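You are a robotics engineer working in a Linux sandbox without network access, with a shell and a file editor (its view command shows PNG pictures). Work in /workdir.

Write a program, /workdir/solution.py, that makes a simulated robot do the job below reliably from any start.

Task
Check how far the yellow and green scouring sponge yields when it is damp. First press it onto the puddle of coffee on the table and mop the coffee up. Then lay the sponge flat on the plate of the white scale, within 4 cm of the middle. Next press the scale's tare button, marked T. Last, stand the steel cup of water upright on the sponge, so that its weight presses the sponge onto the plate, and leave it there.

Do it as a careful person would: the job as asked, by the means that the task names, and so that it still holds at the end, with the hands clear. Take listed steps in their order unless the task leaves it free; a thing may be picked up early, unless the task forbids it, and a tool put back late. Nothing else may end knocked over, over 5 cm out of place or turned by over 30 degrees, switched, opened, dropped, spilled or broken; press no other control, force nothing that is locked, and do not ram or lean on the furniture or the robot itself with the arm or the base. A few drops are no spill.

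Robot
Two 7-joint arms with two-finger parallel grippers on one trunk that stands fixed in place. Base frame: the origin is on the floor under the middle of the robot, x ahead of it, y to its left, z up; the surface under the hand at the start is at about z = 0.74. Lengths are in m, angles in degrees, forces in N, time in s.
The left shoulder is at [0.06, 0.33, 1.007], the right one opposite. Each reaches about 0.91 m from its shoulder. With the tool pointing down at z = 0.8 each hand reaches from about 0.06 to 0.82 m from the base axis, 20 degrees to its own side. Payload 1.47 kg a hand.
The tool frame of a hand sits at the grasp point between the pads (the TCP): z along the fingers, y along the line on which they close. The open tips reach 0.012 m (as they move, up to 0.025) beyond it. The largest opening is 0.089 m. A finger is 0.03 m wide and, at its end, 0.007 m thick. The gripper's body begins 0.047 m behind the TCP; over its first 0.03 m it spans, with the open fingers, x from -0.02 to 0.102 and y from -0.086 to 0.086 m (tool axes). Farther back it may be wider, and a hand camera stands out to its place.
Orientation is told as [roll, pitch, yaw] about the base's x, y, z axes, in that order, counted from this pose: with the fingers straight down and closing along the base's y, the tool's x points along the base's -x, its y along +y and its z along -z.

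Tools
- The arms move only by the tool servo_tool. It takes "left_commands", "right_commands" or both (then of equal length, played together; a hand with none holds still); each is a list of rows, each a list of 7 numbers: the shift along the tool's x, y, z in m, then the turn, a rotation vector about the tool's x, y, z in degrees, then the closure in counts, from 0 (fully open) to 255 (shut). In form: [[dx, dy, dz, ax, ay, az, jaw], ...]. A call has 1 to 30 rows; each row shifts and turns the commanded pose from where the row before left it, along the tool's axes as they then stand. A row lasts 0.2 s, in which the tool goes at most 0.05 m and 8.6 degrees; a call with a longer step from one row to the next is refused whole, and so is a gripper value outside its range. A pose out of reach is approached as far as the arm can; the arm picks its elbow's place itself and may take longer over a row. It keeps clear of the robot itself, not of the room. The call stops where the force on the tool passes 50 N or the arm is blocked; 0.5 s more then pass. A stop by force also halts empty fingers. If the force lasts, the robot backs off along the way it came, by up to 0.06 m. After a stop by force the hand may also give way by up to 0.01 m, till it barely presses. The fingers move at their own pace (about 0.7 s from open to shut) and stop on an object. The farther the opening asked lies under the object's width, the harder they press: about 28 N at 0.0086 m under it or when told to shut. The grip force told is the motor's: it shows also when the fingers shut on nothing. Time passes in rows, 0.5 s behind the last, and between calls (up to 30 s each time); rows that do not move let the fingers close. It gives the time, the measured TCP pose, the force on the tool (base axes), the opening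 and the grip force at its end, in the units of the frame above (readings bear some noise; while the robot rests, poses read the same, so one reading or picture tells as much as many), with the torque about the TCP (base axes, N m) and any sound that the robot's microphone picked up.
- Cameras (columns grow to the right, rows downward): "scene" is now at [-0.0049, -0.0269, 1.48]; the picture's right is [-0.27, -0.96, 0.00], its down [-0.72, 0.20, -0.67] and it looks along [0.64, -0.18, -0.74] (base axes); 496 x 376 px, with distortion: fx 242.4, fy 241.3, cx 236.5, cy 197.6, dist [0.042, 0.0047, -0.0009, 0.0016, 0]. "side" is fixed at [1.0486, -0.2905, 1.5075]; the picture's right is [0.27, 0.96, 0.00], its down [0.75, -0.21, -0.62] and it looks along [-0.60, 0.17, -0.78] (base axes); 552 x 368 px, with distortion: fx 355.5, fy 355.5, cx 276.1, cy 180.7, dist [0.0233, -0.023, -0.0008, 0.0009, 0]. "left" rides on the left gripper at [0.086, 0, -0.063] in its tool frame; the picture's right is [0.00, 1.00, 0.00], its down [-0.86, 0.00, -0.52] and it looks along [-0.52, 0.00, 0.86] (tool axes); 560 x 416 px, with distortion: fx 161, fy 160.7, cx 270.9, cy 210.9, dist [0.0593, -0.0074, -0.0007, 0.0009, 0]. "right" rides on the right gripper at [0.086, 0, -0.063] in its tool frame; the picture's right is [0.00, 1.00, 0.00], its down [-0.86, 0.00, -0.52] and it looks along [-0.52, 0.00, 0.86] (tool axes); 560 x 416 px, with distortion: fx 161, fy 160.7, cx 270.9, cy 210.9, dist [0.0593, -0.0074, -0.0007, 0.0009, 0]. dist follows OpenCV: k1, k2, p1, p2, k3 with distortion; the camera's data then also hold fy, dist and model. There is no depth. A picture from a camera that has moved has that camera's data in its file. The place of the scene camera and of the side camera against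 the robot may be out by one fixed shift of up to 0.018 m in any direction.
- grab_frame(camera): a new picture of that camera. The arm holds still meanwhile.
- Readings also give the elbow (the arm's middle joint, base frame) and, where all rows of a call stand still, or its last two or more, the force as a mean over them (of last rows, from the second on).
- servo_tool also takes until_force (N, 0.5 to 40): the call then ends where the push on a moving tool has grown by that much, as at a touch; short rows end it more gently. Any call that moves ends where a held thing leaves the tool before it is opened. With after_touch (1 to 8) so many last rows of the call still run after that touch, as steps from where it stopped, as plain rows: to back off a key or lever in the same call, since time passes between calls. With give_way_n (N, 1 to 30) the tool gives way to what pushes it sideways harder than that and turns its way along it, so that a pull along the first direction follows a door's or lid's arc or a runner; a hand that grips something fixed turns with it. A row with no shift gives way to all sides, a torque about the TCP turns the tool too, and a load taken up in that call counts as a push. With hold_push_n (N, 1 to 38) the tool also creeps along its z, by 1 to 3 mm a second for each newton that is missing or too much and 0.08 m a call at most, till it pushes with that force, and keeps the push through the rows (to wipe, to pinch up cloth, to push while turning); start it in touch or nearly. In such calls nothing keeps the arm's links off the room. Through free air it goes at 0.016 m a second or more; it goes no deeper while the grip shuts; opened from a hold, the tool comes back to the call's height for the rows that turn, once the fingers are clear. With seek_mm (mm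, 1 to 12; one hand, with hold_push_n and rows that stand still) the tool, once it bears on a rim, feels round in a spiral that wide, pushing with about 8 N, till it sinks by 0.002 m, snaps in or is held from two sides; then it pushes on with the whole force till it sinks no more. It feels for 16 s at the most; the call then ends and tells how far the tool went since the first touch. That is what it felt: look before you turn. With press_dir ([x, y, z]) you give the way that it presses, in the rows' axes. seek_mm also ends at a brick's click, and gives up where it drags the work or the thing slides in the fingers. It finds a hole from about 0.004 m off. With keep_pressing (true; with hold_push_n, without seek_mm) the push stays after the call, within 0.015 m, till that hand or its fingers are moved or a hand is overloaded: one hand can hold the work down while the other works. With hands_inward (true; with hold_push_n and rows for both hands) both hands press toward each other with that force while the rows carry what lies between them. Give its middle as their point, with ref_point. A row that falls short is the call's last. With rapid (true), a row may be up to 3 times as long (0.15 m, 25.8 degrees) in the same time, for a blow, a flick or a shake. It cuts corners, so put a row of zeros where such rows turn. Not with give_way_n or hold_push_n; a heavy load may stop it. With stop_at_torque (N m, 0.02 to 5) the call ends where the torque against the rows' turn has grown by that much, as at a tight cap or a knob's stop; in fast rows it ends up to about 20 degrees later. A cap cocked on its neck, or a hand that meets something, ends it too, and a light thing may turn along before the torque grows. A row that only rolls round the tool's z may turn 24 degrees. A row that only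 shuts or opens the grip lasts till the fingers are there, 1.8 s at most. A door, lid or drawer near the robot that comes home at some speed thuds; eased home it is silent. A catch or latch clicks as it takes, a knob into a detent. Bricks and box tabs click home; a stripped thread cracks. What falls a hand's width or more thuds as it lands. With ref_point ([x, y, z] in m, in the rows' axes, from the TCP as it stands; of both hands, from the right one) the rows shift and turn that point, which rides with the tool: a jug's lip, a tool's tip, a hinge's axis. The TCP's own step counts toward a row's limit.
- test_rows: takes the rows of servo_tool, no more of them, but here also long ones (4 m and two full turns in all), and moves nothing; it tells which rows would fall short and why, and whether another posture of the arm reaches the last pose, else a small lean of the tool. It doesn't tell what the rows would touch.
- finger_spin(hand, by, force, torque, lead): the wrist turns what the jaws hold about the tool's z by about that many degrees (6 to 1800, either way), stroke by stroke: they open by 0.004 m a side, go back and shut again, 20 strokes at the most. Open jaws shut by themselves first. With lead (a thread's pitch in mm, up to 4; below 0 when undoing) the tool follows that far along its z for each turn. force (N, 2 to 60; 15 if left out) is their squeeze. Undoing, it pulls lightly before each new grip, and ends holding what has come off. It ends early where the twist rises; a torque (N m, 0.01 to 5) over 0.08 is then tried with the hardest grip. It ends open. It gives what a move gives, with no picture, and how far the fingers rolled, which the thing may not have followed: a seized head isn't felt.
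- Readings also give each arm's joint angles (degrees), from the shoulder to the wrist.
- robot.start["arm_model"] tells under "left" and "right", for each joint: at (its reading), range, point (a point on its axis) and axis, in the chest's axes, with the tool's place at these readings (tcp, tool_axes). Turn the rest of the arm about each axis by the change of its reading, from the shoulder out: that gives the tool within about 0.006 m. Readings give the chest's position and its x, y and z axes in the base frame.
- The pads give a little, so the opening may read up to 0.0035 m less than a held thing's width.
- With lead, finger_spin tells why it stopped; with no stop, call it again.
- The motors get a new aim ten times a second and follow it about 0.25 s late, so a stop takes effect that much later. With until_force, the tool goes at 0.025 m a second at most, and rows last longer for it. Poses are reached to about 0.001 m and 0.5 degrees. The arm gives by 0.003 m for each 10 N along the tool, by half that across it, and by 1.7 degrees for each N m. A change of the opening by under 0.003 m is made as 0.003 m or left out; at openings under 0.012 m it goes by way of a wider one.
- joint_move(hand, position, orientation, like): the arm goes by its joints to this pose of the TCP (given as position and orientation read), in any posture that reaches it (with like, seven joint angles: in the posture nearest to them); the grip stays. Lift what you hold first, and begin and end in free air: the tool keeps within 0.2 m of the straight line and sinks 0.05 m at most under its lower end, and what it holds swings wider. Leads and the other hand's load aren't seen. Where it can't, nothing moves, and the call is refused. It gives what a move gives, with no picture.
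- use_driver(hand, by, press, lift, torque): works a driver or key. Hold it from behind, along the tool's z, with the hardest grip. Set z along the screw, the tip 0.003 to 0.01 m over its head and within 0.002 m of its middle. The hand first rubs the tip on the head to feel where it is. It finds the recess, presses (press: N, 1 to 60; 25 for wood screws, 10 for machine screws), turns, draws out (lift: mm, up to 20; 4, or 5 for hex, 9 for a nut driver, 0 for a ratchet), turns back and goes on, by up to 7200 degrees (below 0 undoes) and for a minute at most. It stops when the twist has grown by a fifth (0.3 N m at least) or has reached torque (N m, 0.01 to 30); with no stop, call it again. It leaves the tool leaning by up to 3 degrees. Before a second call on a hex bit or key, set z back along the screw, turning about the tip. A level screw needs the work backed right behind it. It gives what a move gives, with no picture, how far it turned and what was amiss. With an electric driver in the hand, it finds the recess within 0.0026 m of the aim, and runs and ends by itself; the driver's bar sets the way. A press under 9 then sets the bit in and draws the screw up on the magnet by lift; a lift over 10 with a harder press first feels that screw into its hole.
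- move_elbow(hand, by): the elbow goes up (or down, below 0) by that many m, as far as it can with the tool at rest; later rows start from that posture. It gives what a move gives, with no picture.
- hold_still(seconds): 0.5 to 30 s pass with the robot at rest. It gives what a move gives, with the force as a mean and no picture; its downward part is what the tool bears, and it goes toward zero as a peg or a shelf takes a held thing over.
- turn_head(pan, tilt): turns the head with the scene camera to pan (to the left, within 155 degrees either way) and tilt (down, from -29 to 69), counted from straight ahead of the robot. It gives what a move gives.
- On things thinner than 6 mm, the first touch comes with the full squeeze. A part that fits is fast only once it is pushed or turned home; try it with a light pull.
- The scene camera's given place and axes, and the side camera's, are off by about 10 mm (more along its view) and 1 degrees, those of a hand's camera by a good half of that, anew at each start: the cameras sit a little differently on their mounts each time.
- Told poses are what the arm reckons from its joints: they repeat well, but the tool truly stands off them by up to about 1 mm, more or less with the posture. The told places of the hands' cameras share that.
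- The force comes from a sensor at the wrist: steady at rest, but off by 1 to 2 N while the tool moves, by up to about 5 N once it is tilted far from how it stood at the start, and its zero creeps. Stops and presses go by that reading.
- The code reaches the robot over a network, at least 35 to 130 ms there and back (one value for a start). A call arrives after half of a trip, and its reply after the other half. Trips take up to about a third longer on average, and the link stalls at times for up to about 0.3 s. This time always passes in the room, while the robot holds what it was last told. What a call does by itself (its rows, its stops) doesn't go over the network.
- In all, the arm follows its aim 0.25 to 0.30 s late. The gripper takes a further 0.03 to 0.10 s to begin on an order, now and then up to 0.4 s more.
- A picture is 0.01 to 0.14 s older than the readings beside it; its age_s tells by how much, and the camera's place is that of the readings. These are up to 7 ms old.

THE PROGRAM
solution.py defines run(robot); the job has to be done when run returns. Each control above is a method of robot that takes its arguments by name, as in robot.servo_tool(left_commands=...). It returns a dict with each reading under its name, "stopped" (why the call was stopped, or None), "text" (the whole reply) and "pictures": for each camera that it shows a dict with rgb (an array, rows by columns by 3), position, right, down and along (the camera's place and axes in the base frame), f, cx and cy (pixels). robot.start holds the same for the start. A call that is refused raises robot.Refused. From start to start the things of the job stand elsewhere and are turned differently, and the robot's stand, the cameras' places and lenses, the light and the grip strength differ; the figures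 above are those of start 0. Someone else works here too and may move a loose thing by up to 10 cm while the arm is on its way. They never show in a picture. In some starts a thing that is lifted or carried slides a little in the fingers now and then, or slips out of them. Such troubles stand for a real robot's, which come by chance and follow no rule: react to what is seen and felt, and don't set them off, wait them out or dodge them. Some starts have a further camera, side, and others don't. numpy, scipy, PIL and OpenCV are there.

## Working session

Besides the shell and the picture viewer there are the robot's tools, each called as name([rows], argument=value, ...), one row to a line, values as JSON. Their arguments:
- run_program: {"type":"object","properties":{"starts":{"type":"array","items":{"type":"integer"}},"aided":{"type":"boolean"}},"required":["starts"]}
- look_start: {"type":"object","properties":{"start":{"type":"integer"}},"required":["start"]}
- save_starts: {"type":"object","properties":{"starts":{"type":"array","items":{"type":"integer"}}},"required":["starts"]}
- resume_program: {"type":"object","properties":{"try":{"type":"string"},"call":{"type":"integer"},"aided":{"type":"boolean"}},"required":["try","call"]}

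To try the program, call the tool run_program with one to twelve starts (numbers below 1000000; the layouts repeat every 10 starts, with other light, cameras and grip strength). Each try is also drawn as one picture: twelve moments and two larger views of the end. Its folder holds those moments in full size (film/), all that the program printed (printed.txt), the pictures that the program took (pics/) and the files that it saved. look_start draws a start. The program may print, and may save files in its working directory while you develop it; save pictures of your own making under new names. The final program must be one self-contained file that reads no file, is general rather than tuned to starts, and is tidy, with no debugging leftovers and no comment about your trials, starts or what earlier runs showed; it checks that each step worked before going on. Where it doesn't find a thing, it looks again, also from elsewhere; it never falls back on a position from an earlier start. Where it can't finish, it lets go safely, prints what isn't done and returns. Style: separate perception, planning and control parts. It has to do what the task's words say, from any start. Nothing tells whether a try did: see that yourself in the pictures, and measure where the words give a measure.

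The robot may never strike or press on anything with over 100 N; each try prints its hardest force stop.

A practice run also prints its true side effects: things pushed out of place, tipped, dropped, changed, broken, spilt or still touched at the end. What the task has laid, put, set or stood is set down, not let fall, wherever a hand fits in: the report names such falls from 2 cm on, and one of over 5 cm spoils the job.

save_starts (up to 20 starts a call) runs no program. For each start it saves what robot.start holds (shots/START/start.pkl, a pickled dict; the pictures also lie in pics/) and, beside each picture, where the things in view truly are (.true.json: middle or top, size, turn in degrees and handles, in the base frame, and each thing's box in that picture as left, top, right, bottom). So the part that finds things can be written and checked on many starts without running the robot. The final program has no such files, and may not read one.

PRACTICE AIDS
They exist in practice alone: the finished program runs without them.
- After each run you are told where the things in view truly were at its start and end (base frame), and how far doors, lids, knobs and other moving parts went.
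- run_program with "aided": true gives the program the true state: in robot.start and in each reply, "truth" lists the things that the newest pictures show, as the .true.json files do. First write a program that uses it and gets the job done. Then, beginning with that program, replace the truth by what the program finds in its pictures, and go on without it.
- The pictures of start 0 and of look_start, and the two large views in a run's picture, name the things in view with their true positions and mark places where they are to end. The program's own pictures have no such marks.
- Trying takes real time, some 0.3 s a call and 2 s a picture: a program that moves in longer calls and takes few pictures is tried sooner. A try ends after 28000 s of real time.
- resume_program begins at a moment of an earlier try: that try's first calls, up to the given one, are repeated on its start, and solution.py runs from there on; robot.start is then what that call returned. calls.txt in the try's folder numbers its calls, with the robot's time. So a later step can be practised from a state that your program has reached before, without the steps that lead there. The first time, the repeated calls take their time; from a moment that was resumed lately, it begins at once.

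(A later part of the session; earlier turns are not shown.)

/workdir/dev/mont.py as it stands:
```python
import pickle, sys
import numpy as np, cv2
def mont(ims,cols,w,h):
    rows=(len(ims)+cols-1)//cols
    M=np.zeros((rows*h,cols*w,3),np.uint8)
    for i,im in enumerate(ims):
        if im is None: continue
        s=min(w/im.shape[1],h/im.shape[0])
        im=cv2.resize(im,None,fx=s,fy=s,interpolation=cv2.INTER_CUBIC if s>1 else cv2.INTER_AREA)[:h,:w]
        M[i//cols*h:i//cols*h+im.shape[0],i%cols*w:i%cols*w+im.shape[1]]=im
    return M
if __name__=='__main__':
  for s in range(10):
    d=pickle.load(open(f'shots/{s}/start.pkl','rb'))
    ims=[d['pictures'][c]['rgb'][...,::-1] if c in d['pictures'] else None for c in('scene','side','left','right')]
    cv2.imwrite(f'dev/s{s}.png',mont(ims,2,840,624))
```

View /workdir/dev/s0.png

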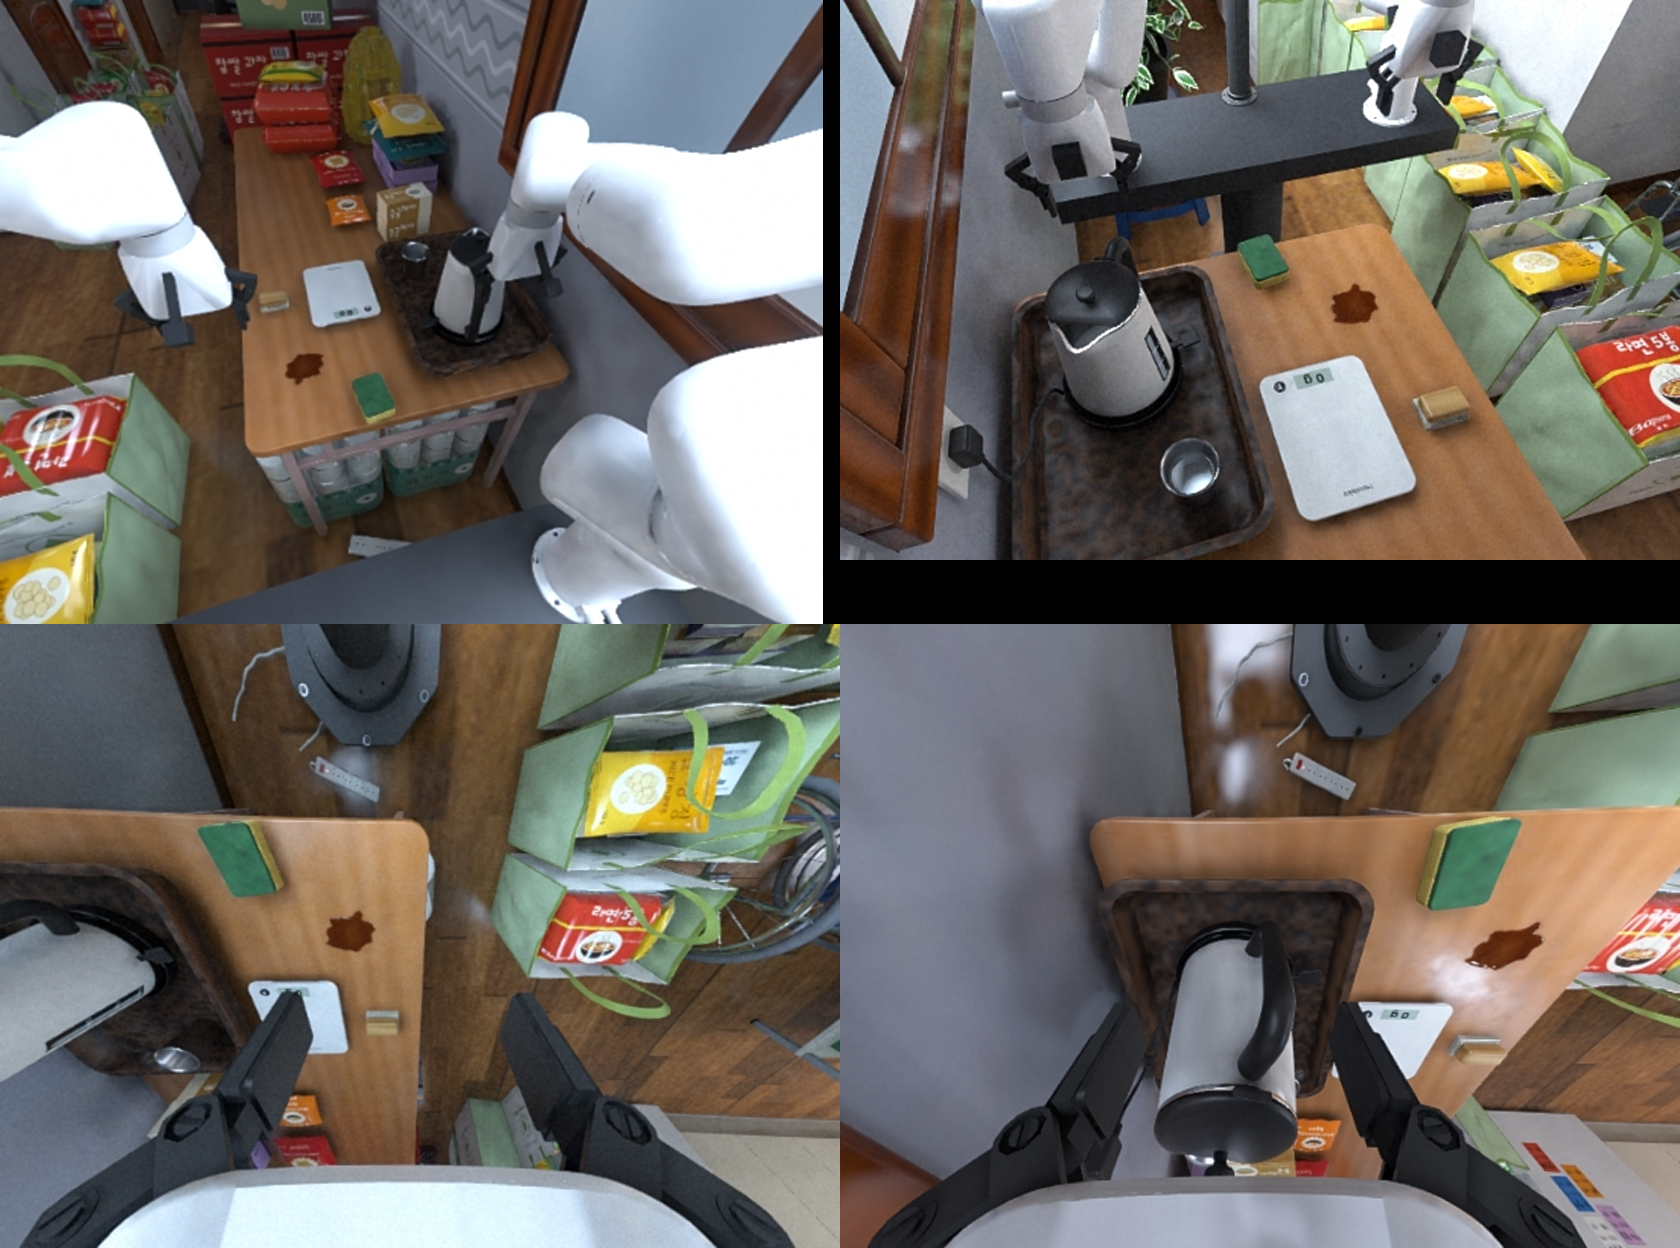

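View /workdir/dev/s2.png

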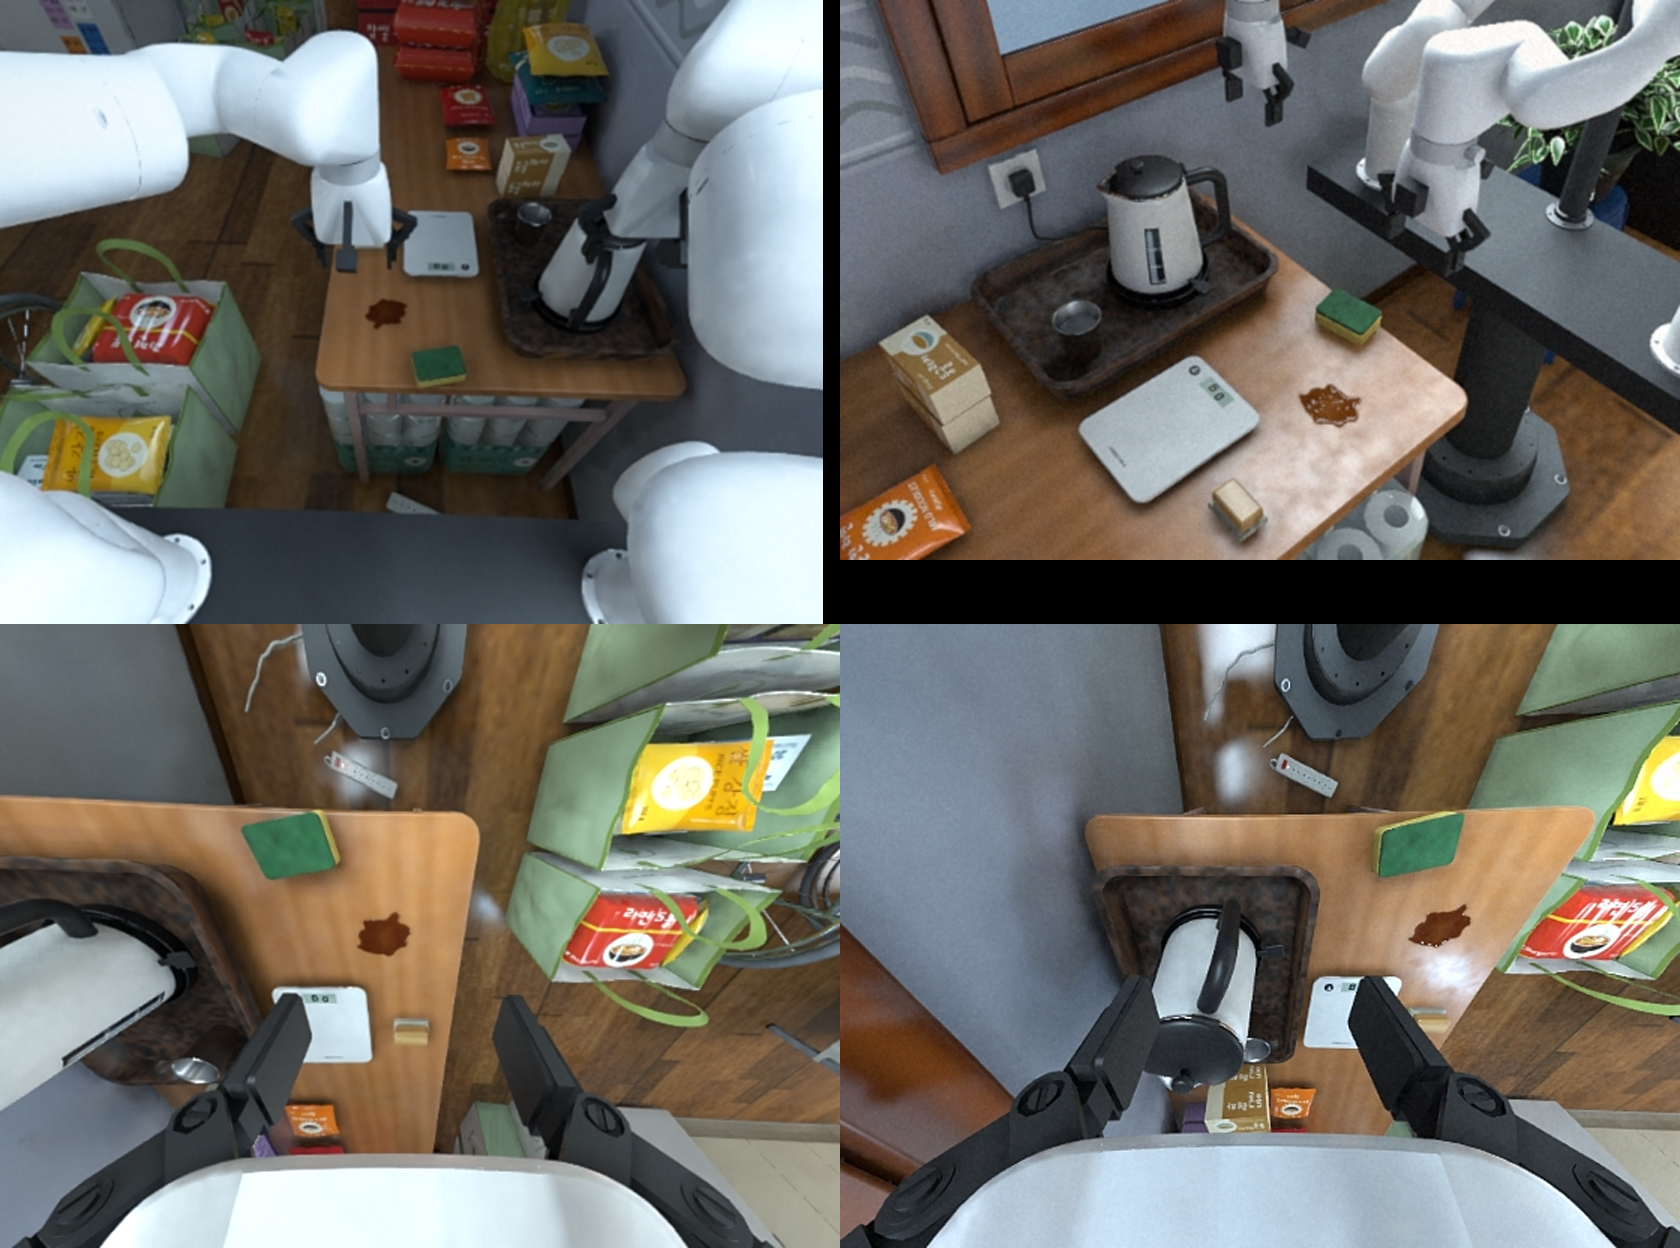

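View /workdir/dev/s7.png

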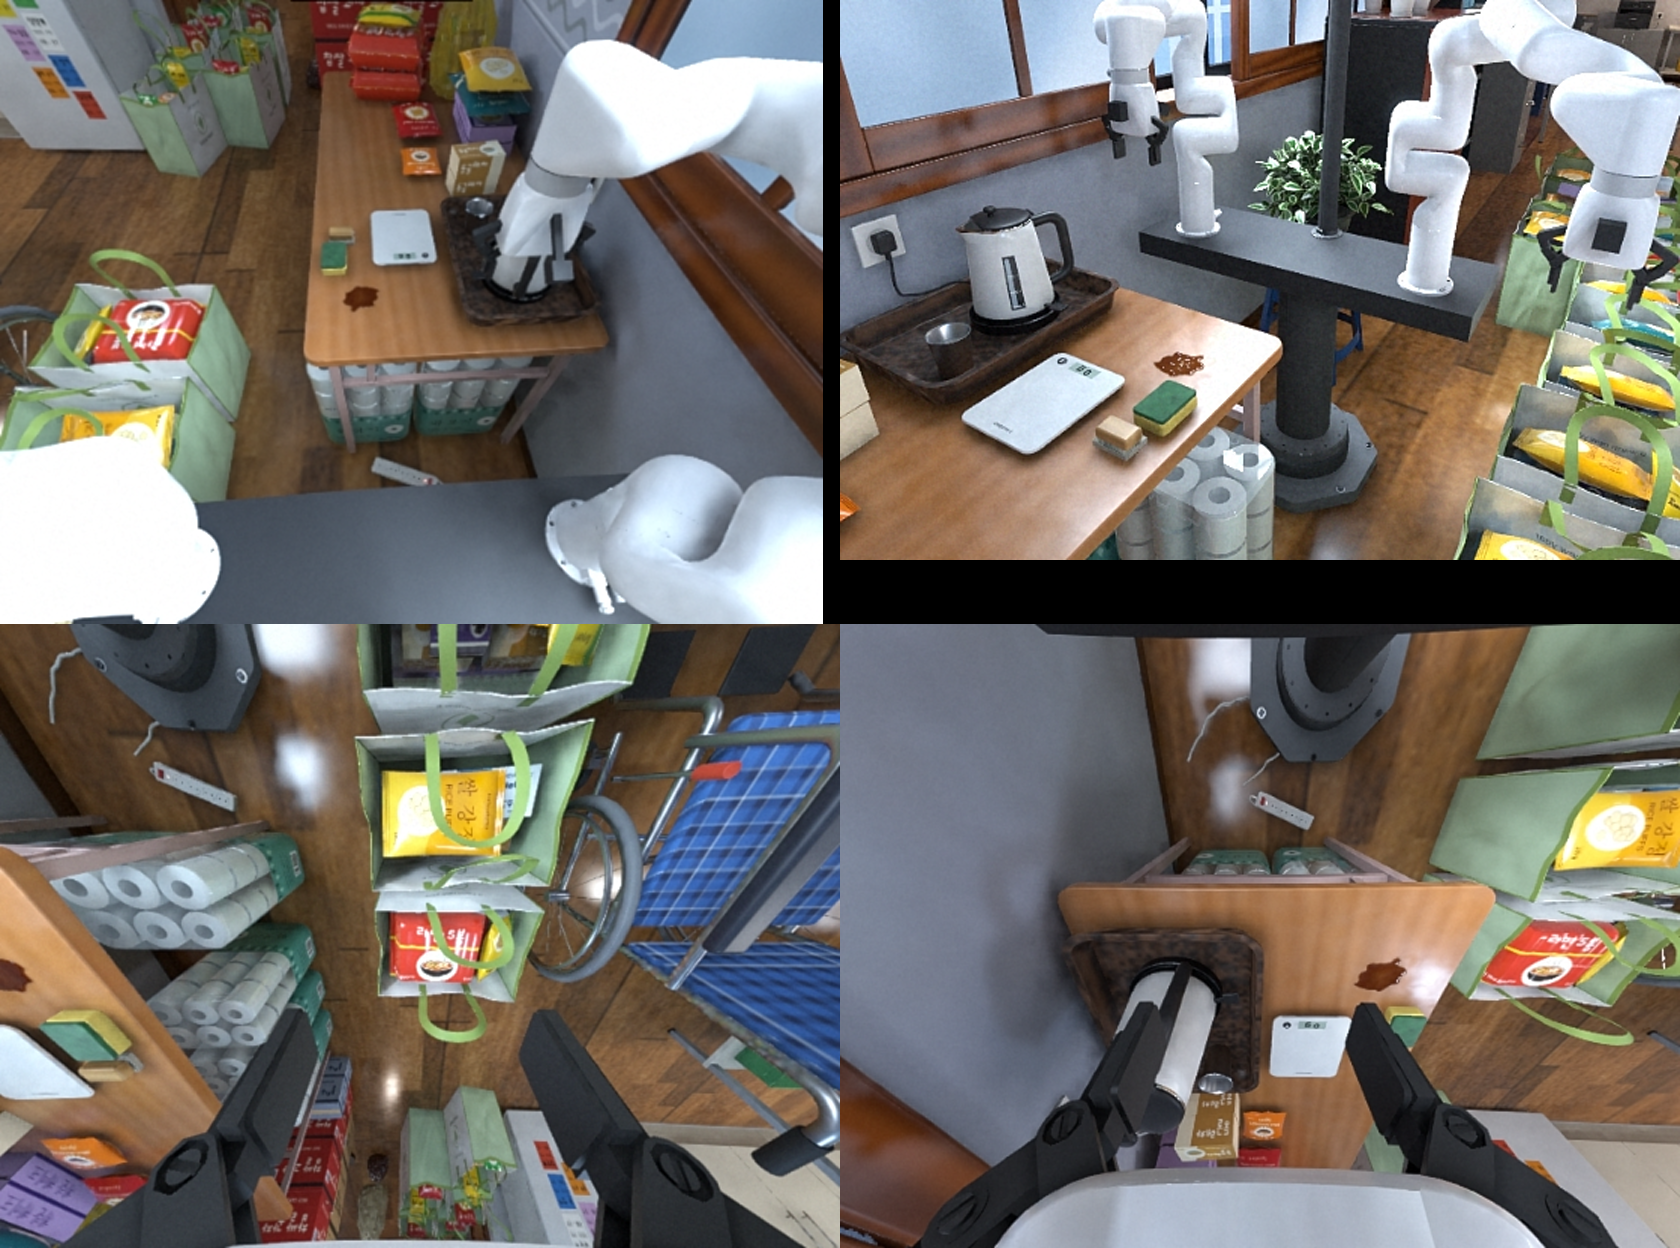

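```bash
cd /workdir; cat > dev/m2.py <<'E'
import pickle, sys
import numpy as np, cv2
from mont import mont
D=[pickle.load(open(f'shots/{s}/start.pkl','rb')) for s in range(20)]
cv2.imwrite('dev/scenes.png',mont([d['pictures']['scene']['rgb'][...,::-1] for d in D],5,400,303))
cv2.imwrite('dev/sides.png',mont([d['pictures']['side']['rgb'][...,::-1] for d in D],5,400,280))
for s,d in enumerate(D):
    print(s,[(c,p['rgb'].shape[:2],p['f'],np.round(p['position'],3).tolist()) for c,p in d['pictures'].items() if c in('scene','left')], d['left_orientation'], d['right_orientation'], d['left_width'])
E
python3 dev/m2.py
```

```text
0 [('scene', (376, 496), 242.4, [-0.005, -0.027, 1.48]), ('left', (416, 560), 161.0, [0.357, 0.132, 1.116])] [0.0, 0.0, 0.0] [0.0, 0.0, -0.1] 0.0889
1 [('scene', (376, 496), 215.3, [-0.002, -0.027, 1.484]), ('left', (416, 560), 161.0, [0.304, 0.05, 1.126])] [0.0, 0.0, -0.1] [0.0, 0.1, -0.1] 0.0889
2 [('scene', (376, 496), 261.2, [-0.009, 0.003, 1.471]), ('left', (416, 560), 161.0, [0.372, 0.065, 1.082])] [-0.1, 0.0, 0.1] [0.1, 0.0, -0.2] 0.0887
3 [('scene', (376, 496), 260.6, [0.001, 0.008, 1.484]), ('left', (416, 560), 161.0, [0.355, 0.139, 1.073])] [0.0, 0.0, 0.0] [0.0, 0.0, 0.0] 0.0889
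4 [('scene', (376, 496), 254.1, [-0.014, -0.042, 1.476]), ('left', (416, 560), 161.0, [0.366, 0.096, 1.086])] [0.0, 0.0, 0.0] [0.0, 0.0, 0.0] 0.0888
5 [('scene', (376, 496), 250.4, [-0.006, -0.012, 1.475]), ('left', (416, 560), 161.0, [0.368, 0.089, 1.109])] [0.0, 0.0, 0.0] [0.0, 0.1, 0.1] 0.0887
6 [('scene', (376, 496), 193.0, [-0.005, -0.018, 1.477]), ('left', (416, 560), 161.0, [0.354, 0.141, 1.049])] [0.0, 0.0, 0.0] [0.1, -0.1, 0.1] 0.089
7 [('scene', (376, 496), 231.3, [-0.01, -0.008, 1.47]), ('left', (416, 560), 161.0, [0.374, 0.655, 1.06])] [0.0, 0.0, 0.0] [0.0, 0.0, 0.0] 0.0889
8 [('scene', (376, 496), 246.1, [0.005, -0.014, 1.491]), ('left', (416, 560), 161.0, [0.291, 0.106, 1.129])] [0.0, 0.0, 0.0] [0.0, 0.1, -0.1] 0.0888
9 [('scene', (376, 496), 234.3, [-0.011, -0.006, 1.468]), ('left', (416, 560), 161.0, [0.35, 0.158, 1.116])] [-0.1, 0.0, 0.0] [0.0, 0.0, 0.0] 0.0888
10 [('scene', (376, 496), 226.5, [0.005, -0.012, 1.49]), ('left', (416, 560), 161.0, [0.369, 0.087, 1.063])] [0.0, 0.0, 0.0] [0.1, 0.0, 0.0] 0.0889
11 [('scene', (376, 496), 195.1, [0.012, -0.002, 1.503]), ('left', (416, 560), 161.0, [0.36, 0.122, 1.058])] [0.0, 0.0, 0.0] [0.0, 0.1, 0.0] 0.0888
12 [('scene', (376, 496), 231.0, [-0.017, -0.01, 1.463]), ('left', (416, 560), 161.0, [0.356, 0.136, 1.06])] [0.0, 0.0, -0.1] [0.0, 0.0, 0.1] 0.0887
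13 [('scene', (376, 496), 209.3, [-0.01, -0.003, 1.47]), ('left', (416, 560), 161.0, [0.438, 0.144, 1.022])] [0.0, 0.0, 0.0] [0.1, -0.1, 0.0] 0.0889
14 [('scene', (376, 496), 222.8, [0.012, -0.0, 1.503]), ('left', (416, 560), 161.0, [0.362, 0.116, 1.121])] [0.0, 0.0, 0.0] [0.0, 0.1, 0.0] 0.0888
15 [('scene', (376, 496), 248.7, [-0.005, -0.035, 1.483]), ('left', (416, 560), 161.0, [0.298, 0.079, 1.122])] [0.0, 0.0, 0.0] [0.0, 0.0, 0.0] 0.0889
16 [('scene', (376, 496), 214.6, [0.0, 0.003, 1.482]), ('left', (416, 560), 161.0, [0.362, 0.11, 1.118])] [0.0, -0.1, -0.1] [0.0, -0.1, 0.0] 0.0888
17 [('scene', (376, 496), 208.7, [0.001, -0.015, 1.484]), ('left', (416, 560), 161.0, [0.336, 0.191, 1.092])] [0.0, 0.0, -0.1] [0.1, 0.0, 0.0] 0.0888
18 [('scene', (376, 496), 189.6, [-0.022, 0.011, 1.458]), ('left', (416, 560), 161.0, [0.354, 0.139, 1.117])] [0.0, 0.0, 0.0] [0.0, 0.0, 0.0] 0.0888
19 [('scene', (376, 496), 229.3, [-0.007, -0.046, 1.487]), ('left', (416, 560), 161.0, [0.436, 0.102, 1.047])] [0.0, 0.0, 0.0] [0.0, 0.0, -0.1] 0.0888
```

View /workdir/dev/scenes.png

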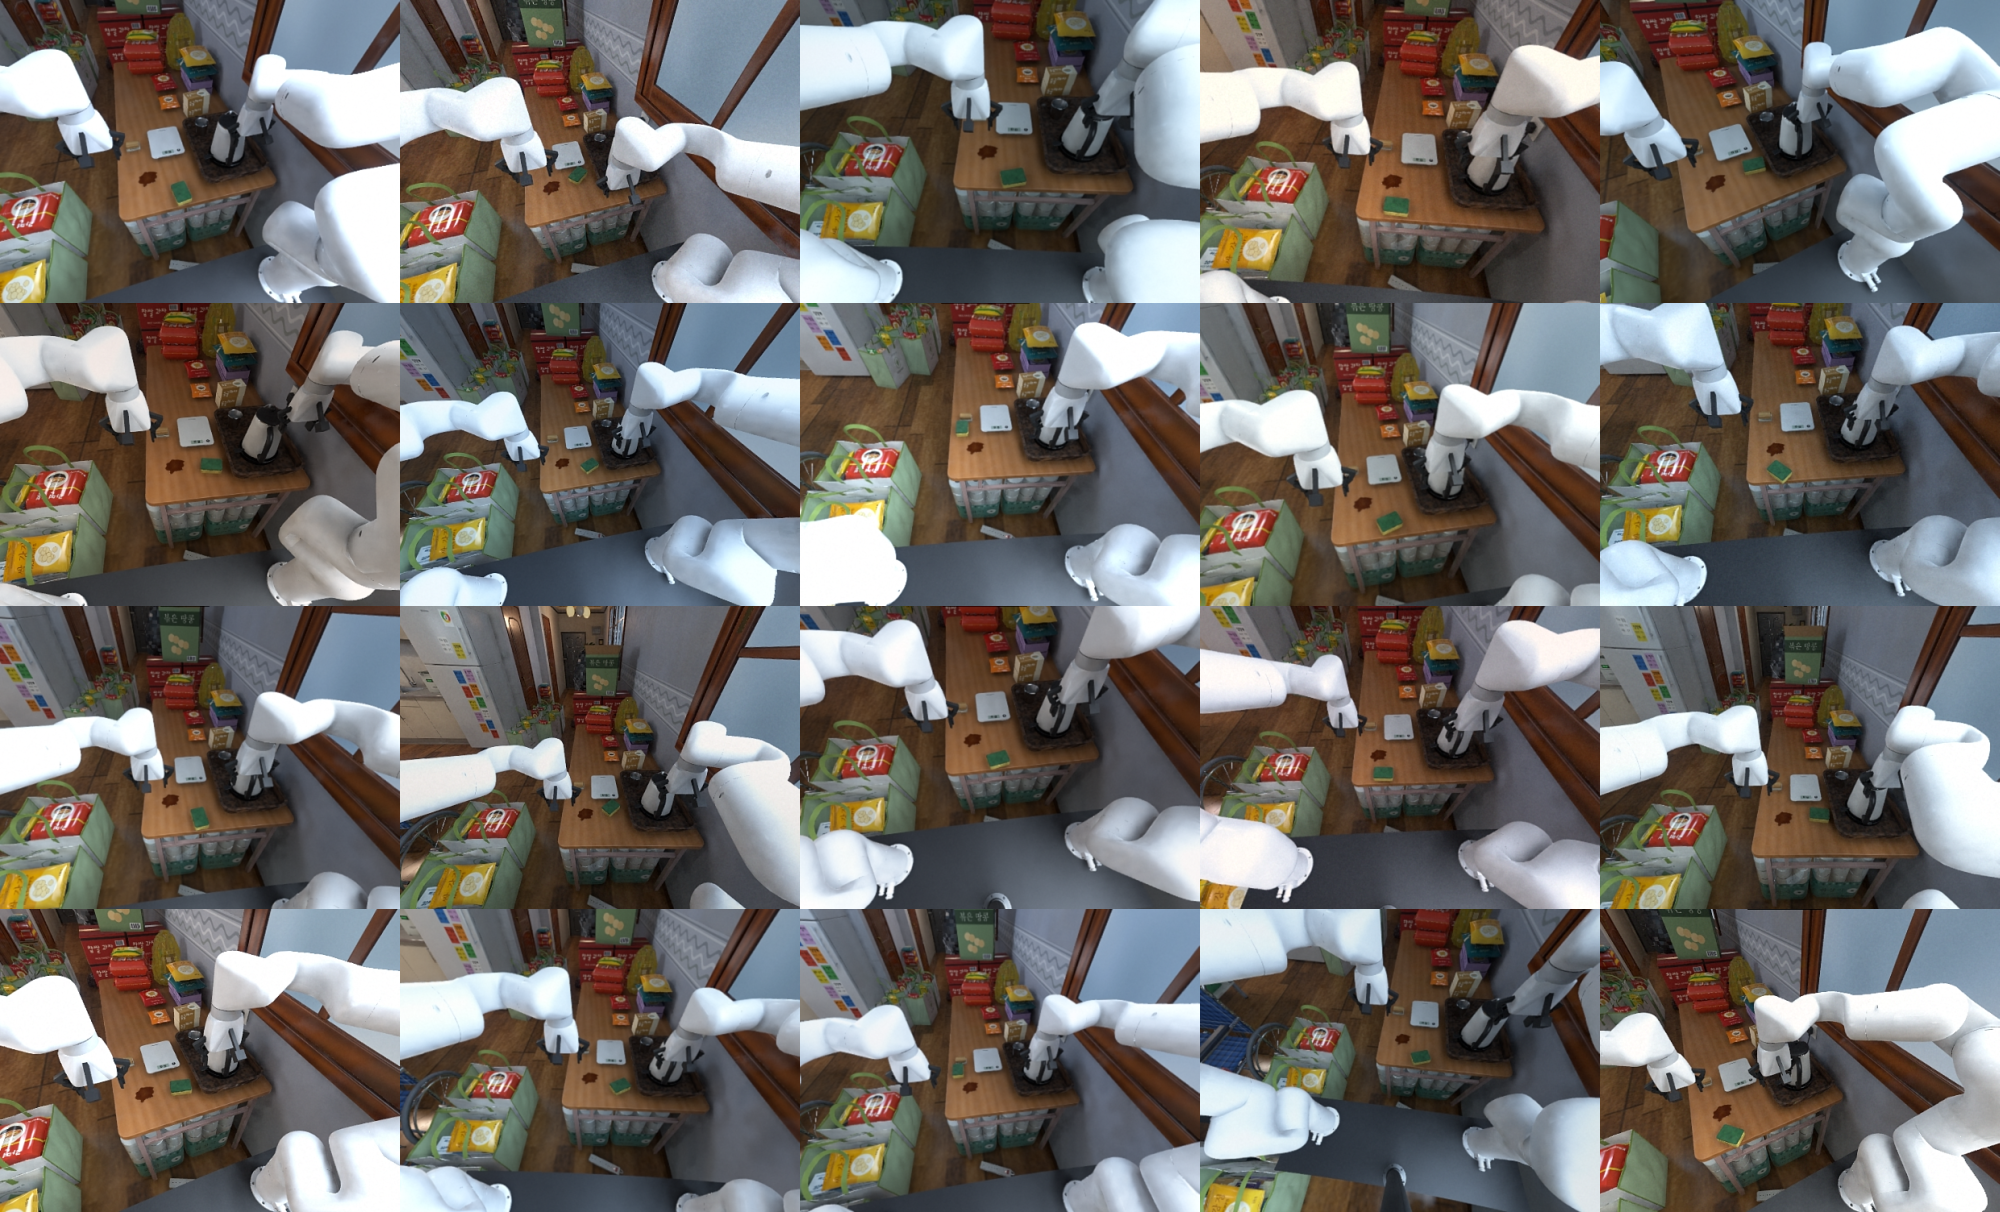

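```bash
cd /workdir; cat > dev/base.py <<'E'
import numpy as np, cv2, pickle, json
from scipy.spatial.transform import Rotation as Rot
R0=np.diag([-1.,1.,-1.])
def rot_from_rpy(o): return Rot.from_euler('xyz',o,degrees=True).as_matrix()@R0
def rpy_from_rot(R): return Rot.from_matrix(R@R0).as_euler('xyz',degrees=True)
def leaning(heading,lean,cam_up=True):
    R=Rot.from_euler('z',heading,degrees=True).as_matrix()@Rot.from_euler('y',-lean,degrees=True).as_matrix()@R0
    return R@np.diag([-1.,-1.,1.]) if cam_up else R
class Kin:
    def __init__(s,m,chest):
        s.at=np.radians(m['at']); s.range=np.radians(m['range'])
        s.point=np.array(m['point'])+chest; s.axis=np.array(m['axis'],float); s.axis/=np.linalg.norm(s.axis,axis=1,keepdims=True)
        s.tcp=np.array(m['tcp'])+chest; s.R=Rot.from_matrix(np.array(m['tool_axes']).T).as_matrix()
        s.K=[np.cross(np.eye(3),a) for a in s.axis]
    def fk(s,q):
        q=np.atleast_2d(q); n=len(q)
        R=np.tile(np.eye(3),(n,1,1)); t=np.zeros((n,3)); P=[];A=[]
        for j in range(7):
            p=R@s.point[j]+t; P.append(p); A.append(R@s.axis[j])
            d=(q[:,j]-s.at[j])[:,None,None]; K=s.K[j]
            R=R@(np.eye(3)+np.sin(d)*K+(1-np.cos(d))*(K@K))
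            t=p-R@s.point[j]
        return R@s.tcp+t,R@s.R,np.stack(P,1),np.stack(A,1)
    def ik(s,p,R,q,it=40):
        q=np.array(np.atleast_2d(q),float)
        for i in range(it):
            tp,tR,P,A=s.fk(q)
            e=np.concatenate([p-tp,0.25*Rot.from_matrix(R@tR.transpose(0,2,1)).as_rotvec()],1)
            J=np.concatenate([np.cross(A,tp[:,None]-P),0.25*A],2).transpose(0,2,1)
            dq=(J.transpose(0,2,1)@np.linalg.solve(J@J.transpose(0,2,1)+1e-4*np.eye(6),e[...,None]))[...,0]
            dq*=np.minimum(1,0.3/(np.abs(dq).max(1,keepdims=True)+1e-9))
            q=np.clip(q+dq,s.range[:,0],s.range[:,1])
        return q,np.linalg.norm(e,axis=1)
class Hand:
    def __init__(s,robot,side,log):
        s.robot=robot; s.side=side; s.last=robot.start; s.jaw=0; s.log=log
    @property
    def p(s): return np.array(s.last[s.side+'_position'])
    @property
    def R(s): return rot_from_rpy(s.last[s.side+'_orientation'])
    @property
    def q(s): return np.radians(s.last[s.side+'_joint angles'])
    def rows(s,poses,step=0.04,turn=7.5,jaw=None):
        p,R=s.p,s.R; rows=[]
        jaw=s.jaw if jaw is None else jaw
        for p1,R1 in poses:
            p1=np.array(p1,float); R1=R if R1 is None else R1
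            rv=Rot.from_matrix(R.T@R1).as_rotvec()
            n=max(1,int(np.ceil(max(np.linalg.norm(p1-p)/step,np.degrees(np.linalg.norm(rv))/turn))))
            dR=Rot.from_rotvec(rv/n).as_matrix(); d=(p1-p)/n
            for i in range(n):
                rows.append([*map(float,R.T@d),*map(float,np.degrees(rv/n)),jaw]); R=R@dR
            p=p1
        return rows
    def note(s,r,tag=''):
        s.last=r; k=s.side
        print(tag,'t',r['time'],'p',r[k+'_position'],'o',r[k+'_orientation'],'F',r[k+'_wrist_force'],'w',r[k+'_width'],'g',r[k+'_gripper_force'],'q',r[k+'_joint angles'],'stop',r['stopped'],list(r.get('pictures',{})))
        return r
    def play(s,rows,tag='',**kw):
        for i in range(0,len(rows),30):
            r=s.note(s.robot.servo_tool(**{s.side+'_commands':rows[i:i+30]},**kw),tag)
            if r['stopped']: break
        s.jaw=rows[-1][6]
        return r
    def go(s,p,R=None,tag='',step=0.04,turn=7.5,**kw): return s.play(s.rows([(p,R)],step,turn),tag,**kw)
    def grip(s,jaw,tag='grip'): return s.play([[0,0,0,0,0,0,jaw]],tag)
    def shot(s,name,cam=None):
        cam=cam or s.side
        r=s.robot.grab_frame(camera=cam)
        d=dict(r); d['pictures']={cam:dict(r['pictures'][cam])}
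        pickle.dump(d,open(name+'.pkl','wb'))
        return r
def truth(r,name):
    for t in r.get('truth',[]):
        if t['name']==name: return t
E
cat > dev/e1.py <<'E'
def run(robot):
    L=Hand(robot,'left',None); R=Hand(robot,'right',None)
    print(robot.start.get('truth'))
    r=L.go([0.35,0.5,1.1],tag='park'); print(r['text']); print([k for k in r])
    R.last=r
    R.go([R.p[0],R.p[1],1.13],tag='up')
    R.go([0.45,-0.12,1.13],tag='mid')
    rows=R.rows([([0.9,-0.1,1.0],None)])
    t=robot.test_rows(right_commands=rows); print(t)
    R.go([0.5,-0.08,1.08],leaning(90,0),tag='turn')
    R.go([0.5,-0.08,1.08],leaning(10,30),tag='turn')
    R.shot('a')
    R.go([0.65,-0.08,1.0],leaning(10,30),tag='fw')
    R.shot('b')
    R.go([0.75,-0.12,0.92],leaning(10,32),tag='fw')
    R.shot('c'); R.shot('c_scene','scene'); R.shot('c_side','side')
    R.go([0.78,-0.22,0.97],leaning(-15,35),tag='fw')
    r=R.shot('d'); R.shot('d_side','side')
    print(r['text']); print(r.get('truth'))
E
cat dev/base.py dev/e1.py > solution.py
```

```text
(no output)
```

run_program(starts=[2], aided=true)

```text
start 2: the program ran to its end; ended at 13 s after 16 calls; force stops 0; side effects: none; picture: runs/002_start2/film.png
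truly, at the start (base frame, m): sponge middle [0.429, -0.076, 0.756]; packing scale pan top [0.798, -0.09, 0.758], turned -90.0 degrees; packing scale tare button middle [0.694, -0.145, 0.759], slid to -0.0 (shut 0.0, open 0.002); steel cup middle [0.8, -0.3, 0.787], turned -90.0 degrees; white kettle lid middle [0.603, -0.371, 0.963], turned to -0.0 degrees (shut 0.0, open 82.0); white kettle middle [0.577, -0.361, 0.862], turned 160.0 degrees; white kettle switch middle [0.588, -0.262, 0.786], turned to 0.0 degrees (shut 0.0, open 14.0); kettle base middle [0.607, -0.371, 0.759], turned 160.0 degrees; wicker tray middle [0.67, -0.365, 0.767], turned -90.0 degrees; kettle base cord middle [0.698, -0.499, 0.824]; kettle base plug middle [0.75, -0.538, 0.93], turned 180.0 degrees; polishing pad middle [0.79, 0.08, 0.757], turned -90.0 degrees; packing scale middle [0.78, -0.09, 0.749], turned -90.0 degrees
truly, at the end (base frame, m): sponge middle [0.429, -0.076, 0.756]; packing scale pan top [0.798, -0.09, 0.758], turned -90.0 degrees; packing scale tare button middle [0.694, -0.145, 0.759], slid to -0.0 (shut 0.0, open 0.002); steel cup middle [0.8, -0.3, 0.787], turned -90.0 degrees; white kettle lid middle [0.603, -0.371, 0.963], turned to -0.0 degrees (shut 0.0, open 82.0); white kettle switch middle [0.588, -0.262, 0.786], turned to 0.0 degrees (shut 0.0, open 14.0); white kettle middle [0.577, -0.361, 0.862], turned 160.0 degrees
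truly, parts that move: packing scale tare button slides from 0 (shut) to 2 (open) mm: -0 at the start, -0 to -0 on the way, -0 at the end; white kettle lid turns from 0 (shut) to 82 (open) degrees: -0 at the start, -0 to -0 on the way, -0 at the end; white kettle switch turns from 0 (shut) to 14 (open) degrees: 0 at the start, 0 to 0 on the way, 0 at the end
[0.549, -0.35, 0.963], 'now': -0.0, 'shut_open': [0.0, 82.0]}, {'name': 'white kettle switch', 'centre': [0.588, -0.262, 0.786], 'handles': [[0.587, -0.257, 0.79]], 'moves': 'turns', 'axis': [-0.99, -0.17, 0.0], 'pivot': [0.594, -0.3, 0.786], 'now': 0.0, 'shut_open': [0.0, 14.0]}, {'name': 'white kettle', 'centre': [0.577, -0.361, 0.862], 'size': [0.219, 0.156, 0.196], 'yaw': 160.0, 'tilt': 0, 'foot_top_z': [0.764, 0.96], 'handles': [[0.489, -0.329, 0.877]]}], 'pictures': {}}
turn t 8.1 p [0.4612, -0.1109, 1.1191] o [-0.1, 0.1, -20.2] F [0.1, -0.2, 0.2] w 0.0887 g 0.1 q [-116.6, -87.7, 28.3, 87.1, 90.4, 151.8, 175.3] stop None []
turn t 8.9 p [0.4612, -0.1111, 1.1194] o [0.1, 0.3, -20.2] F [-0.1, -0.2, 0.1] w 0.0887 g 0.0 q [-116.6, -87.6, 28.4, 87.1, 90.4, 151.9, 175.3] stop None []
fw t 9.9 p [0.4612, -0.1111, 1.1194] o [0.0, 0.2, -20.2] F [-0.1, -0.3, -0.1] w 0.0887 g 0.1 q [-116.6, -87.6, 28.4, 87.1, 90.4, 151.9, 175.3] stop None []
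fw t 10.9 p [0.4612, -0.1111, 1.1194] o [0.0, 0.2, -20.2] F [0.0, -0.3, 0.0] w 0.0887 g 0.0 q [-116.6, -87.6, 28.4, 87.1, 90.4, 151.9, 175.3] stop None []
fw t 12.2 p [0.4612, -0.1111, 1.1194] o [0.0, 0.2, -20.2] F [-0.1, -0.3, 0.1] w 0.0887 g 0.2 q [-116.6, -87.6, 28.4, 87.1, 90.4, 151.9, 175.3] stop None []
taken
[{'name': 'sponge', 'centre': [0.429, -0.076, 0.756], 'corners': [[0.467, -0.114, 0.743], [0.449, -0.026, 0.769], [0.391, -0.038, 0.743], [0.409, -0.126, 0.743]], 'top_z': 0.772}, {'name': 'packing scale pan', 'top': [0.798, -0.09, 0.758], 'size': [0.146, 0.14], 'yaw': -90.0}, {'name': 'packing scale tare button', 'centre': [0.694, -0.145, 0.759], 'handles': [[0.694, -0.145, 0.761]], 'moves': 'slides', 'axis': [0.0, 0.0, -1.0], 'now': -0.0, 'shut_open': [0.0, 0.002]}, {'name': 'steel cup', 'centre': [0.8, -0.3, 0.787], 'size': [0.074, 0.072, 0.078], 'yaw': -90.0, 'tilt': 0, 'foot_top_z': [0.748, 0.826]}, {'name': 'white kettle lid', 'centre': [0.603, -0.371, 0.963], 'handles': [[0.619, -0.376, 0.986]], 'moves': 'turns', 'axis': [-0.34, -0.94, 0.0], 'pivot': [0.549, -0.35, 0.963], 'now': -0.0, 'shut_open': [0.0, 82.0]}, {'name': 'white kettle switch', 'centre': [0.588, -0.262, 0.786], 'handles': [[0.587, -0.257, 0.79]], 'moves': 'turns', 'axis': [-0.99, -0.17, 0.0], 'pivot': [0.594, -0.3, 0.786], 'now': 0.0, 'shut_open': [0.0, 14.0]}, {'name': 'white kettle', 'centre': [0.577, -0.361, 0.862], 'size': [0.219, 0.156, 0.196], 'yaw': 160.0, 'tilt': 0, 'foot_top_z': [0.764, 0.96], 'handles': [[0.489, -0.329, 0.877]]}]
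```

```bash
cd /workdir; ls runs/002_start2 runs/002_start2/*/; sed -n 2,40p runs/002_start2/printed.txt | cut -c1-900 | grep -v "^\[{'name" | head -32; cat runs/002_start2/calls.txt | cut -c1-150
```

```text
runs/002_start2:
a.pkl
b.pkl
c.pkl
c_scene.pkl
c_side.pkl
calls.txt
d.pkl
d_side.pkl
film
film.png
pics
printed.txt
solution.py

runs/002_start2/film/:
00_0s.png
01_0s.png
02_6s.png
03_6s.png
04_6s.png
05_6s.png
06_11s.png
07_11s.png
08_11s.png
09_11s.png
10_13s.png
11_13s.png

runs/002_start2/pics/:
000_left.json
000_left.png
000_right.json
000_right.png
000_scene.json
000_scene.png
000_side.json
000_side.png
008_right.json
008_right.png
010_right.json
010_right.png
012_right.json
012_right.png
013_scene.json
013_scene.png
014_side.json
014_side.png
016_right.json
016_right.png
017_side.json
017_side.png
park t 3.8 p [0.3498, 0.499, 1.1004] o [-0.1, 0.0, 0.0] F [-0.4, -0.4, -0.3] w 0.0887 g 0.1 q [43.3, -48.5, -44.6, 118.3, -32.1, 98.9, -175.4] stop None []
time: 3.8
left_position: [0.3498, 0.499, 1.1004]
left_orientation: [-0.1, 0.0, 0.0]
left_wrist_force: [-0.4, -0.4, -0.3]
left_wrist_torque: [0.05, -0.05, 0.0]
left_width: 0.0887
left_gripper_force: 0.1
left_joint angles: [43.3, -48.5, -44.6, 118.3, -32.1, 98.9, -175.4]
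left_elbow: [-0.0562, 0.4899, 1.2291]
right_position: [0.4374, -0.3059, 1.0557]
right_orientation: [0.1, 0.0, -0.2]
right_wrist_force: [-0.1, -0.2, 0.0]
right_wrist_torque: [0.04, -0.02, 0.0]
right_width: 0.0887
right_gripper_force: 0.0
right_joint angles: [-63.7, -36.2, 50.4, 120.5, 27.3, 85.1, 158.3]
right_elbow: [0.031, -0.1811, 1.263]
left joints allow a turn about the tool's z of: [40.0, -360.0]
chest position: [-0.0, -0.0001, 1.0071]
chest axes: [[1.0, 0.0, 0.0], [0.0, 1.0, 0.0], [0.0, 0.0, 1.0]]
head pan, tilt: [1.7, 53.5]
['stopped', 'text', 'time', 'left_position', 'left_orientation', 'left_wrist_force', 'left_wrist_torque', 'left_width', 'left_gripper_force', 'left_joint angles', 'left_elbow', 'right_position', 'right_orientation', 'right_wrist_force', 'right_wrist_torque', 'right_width', 'right_gripper_force', 'right_joint angles', 'right_elbow', "left joints allow a turn about the tool's z of", 'chest position', 'chest axes', 'head pan, tilt', 'truth', 'pictures']
up t 4.8 p [0.4375, -0.3062, 1.1293] o [0.1, -0.1, -0.2] F [0.2, -0.5, 0.2] w 0.0887 g 0.1 q [-64.8, -32.7, 47.6, 107.4, 23.8, 95.5, 160.5] stop None []
mid t 6.5 p [0.4498, -0.1198, 1.1305] o [-0.1, 0.0, -0.2] F [0.3, -0.7, 0.4] w 0.0887 g 0.1 q [-79.2, -50.9, 62.0, 92.1, 46.7, 109.9, 170.7] stop None []
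{'stopped': None, 'text': 'right hand would fall short: row 6, 7, 8, 9, 10, 11, 12 (row 6: joint 7 at its end (1 is at the shoulder); short by 0.037 m and 0.0 degrees; no clear posture reaches the last pose from here)', 'right hand would fall short': 'row 6, 7, 8, 9, 10, 11, 12 (row 6: joint 7 at its end (1 is at the shoulder); short by 0.037 m and 0.0 degrees; no clear posture reaches the last pose from here)', 'truth': [{'name': 'sponge', 'centre': [0.429, -0.076, 0.756], 'corners': [[0.467, -0.114, 0.743], [0.449, -0.026, 0.769], [0.391, -0.038, 0.743], [0.409, -0.126, 0.743]], 'top_z': 0.772}, {'name': 'packing scale pan', 'top': [0.798, -0.09, 0.758], 'size': [0.146, 0.14], 'yaw': -90.0}, {'name': 'packing scale tare button', 'centre': [0.694, -0.145, 0.759], 'handles': [[0.694, -0.145, 0.761]], 'moves': 'slides', 'axis': [0.0, 0.0, -1.0], 'now': -0.0, 'shut_open': [0.0, 0.002]}, {'
turn t 8.1 p [0.4612, -0.1109, 1.1191] o [-0.1, 0.1, -20.2] F [0.1, -0.2, 0.2] w 0.0887 g 0.1 q [-116.6, -87.7, 28.3, 87.1, 90.4, 151.8, 175.3] stop None []
turn t 8.9 p [0.4612, -0.1111, 1.1194] o [0.1, 0.3, -20.2] F [-0.1, -0.2, 0.1] w 0.0887 g 0.0 q [-116.6, -87.6, 28.4, 87.1, 90.4, 151.9, 175.3] stop None []
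fw t 9.9 p [0.4612, -0.1111, 1.1194] o [0.0, 0.2, -20.2] F [-0.1, -0.3, -0.1] w 0.0887 g 0.1 q [-116.6, -87.6, 28.4, 87.1, 90.4, 151.9, 175.3] stop None []
fw t 10.9 p [0.4612, -0.1111, 1.1194] o [0.0, 0.2, -20.2] F [0.0, -0.3, 0.0] w 0.0887 g 0.0 q [-116.6, -87.6, 28.4, 87.1, 90.4, 151.9, 175.3] stop None []
fw t 12.2 p [0.4612, -0.1111, 1.1194] o [0.0, 0.2, -20.2] F [-0.1, -0.3, 0.1] w 0.0887 g 0.2 q [-116.6, -87.6, 28.4, 87.1, 90.4, 151.9, 175.3] stop None []
taken
1 3.8 s servo_tool
2 4.8 s servo_tool
3 6.5 s servo_tool
4 6.6 s test_rows
5 8.1 s servo_tool
6 8.9 s servo_tool
7 9.1 s grab_frame
8 9.9 s servo_tool
9 10.1 s grab_frame
10 10.9 s servo_tool
11 11.1 s grab_frame
12 11.2 s grab_frame
13 11.3 s grab_frame
14 12.2 s servo_tool
15 12.4 s grab_frame
16 12.5 s grab_frame
```

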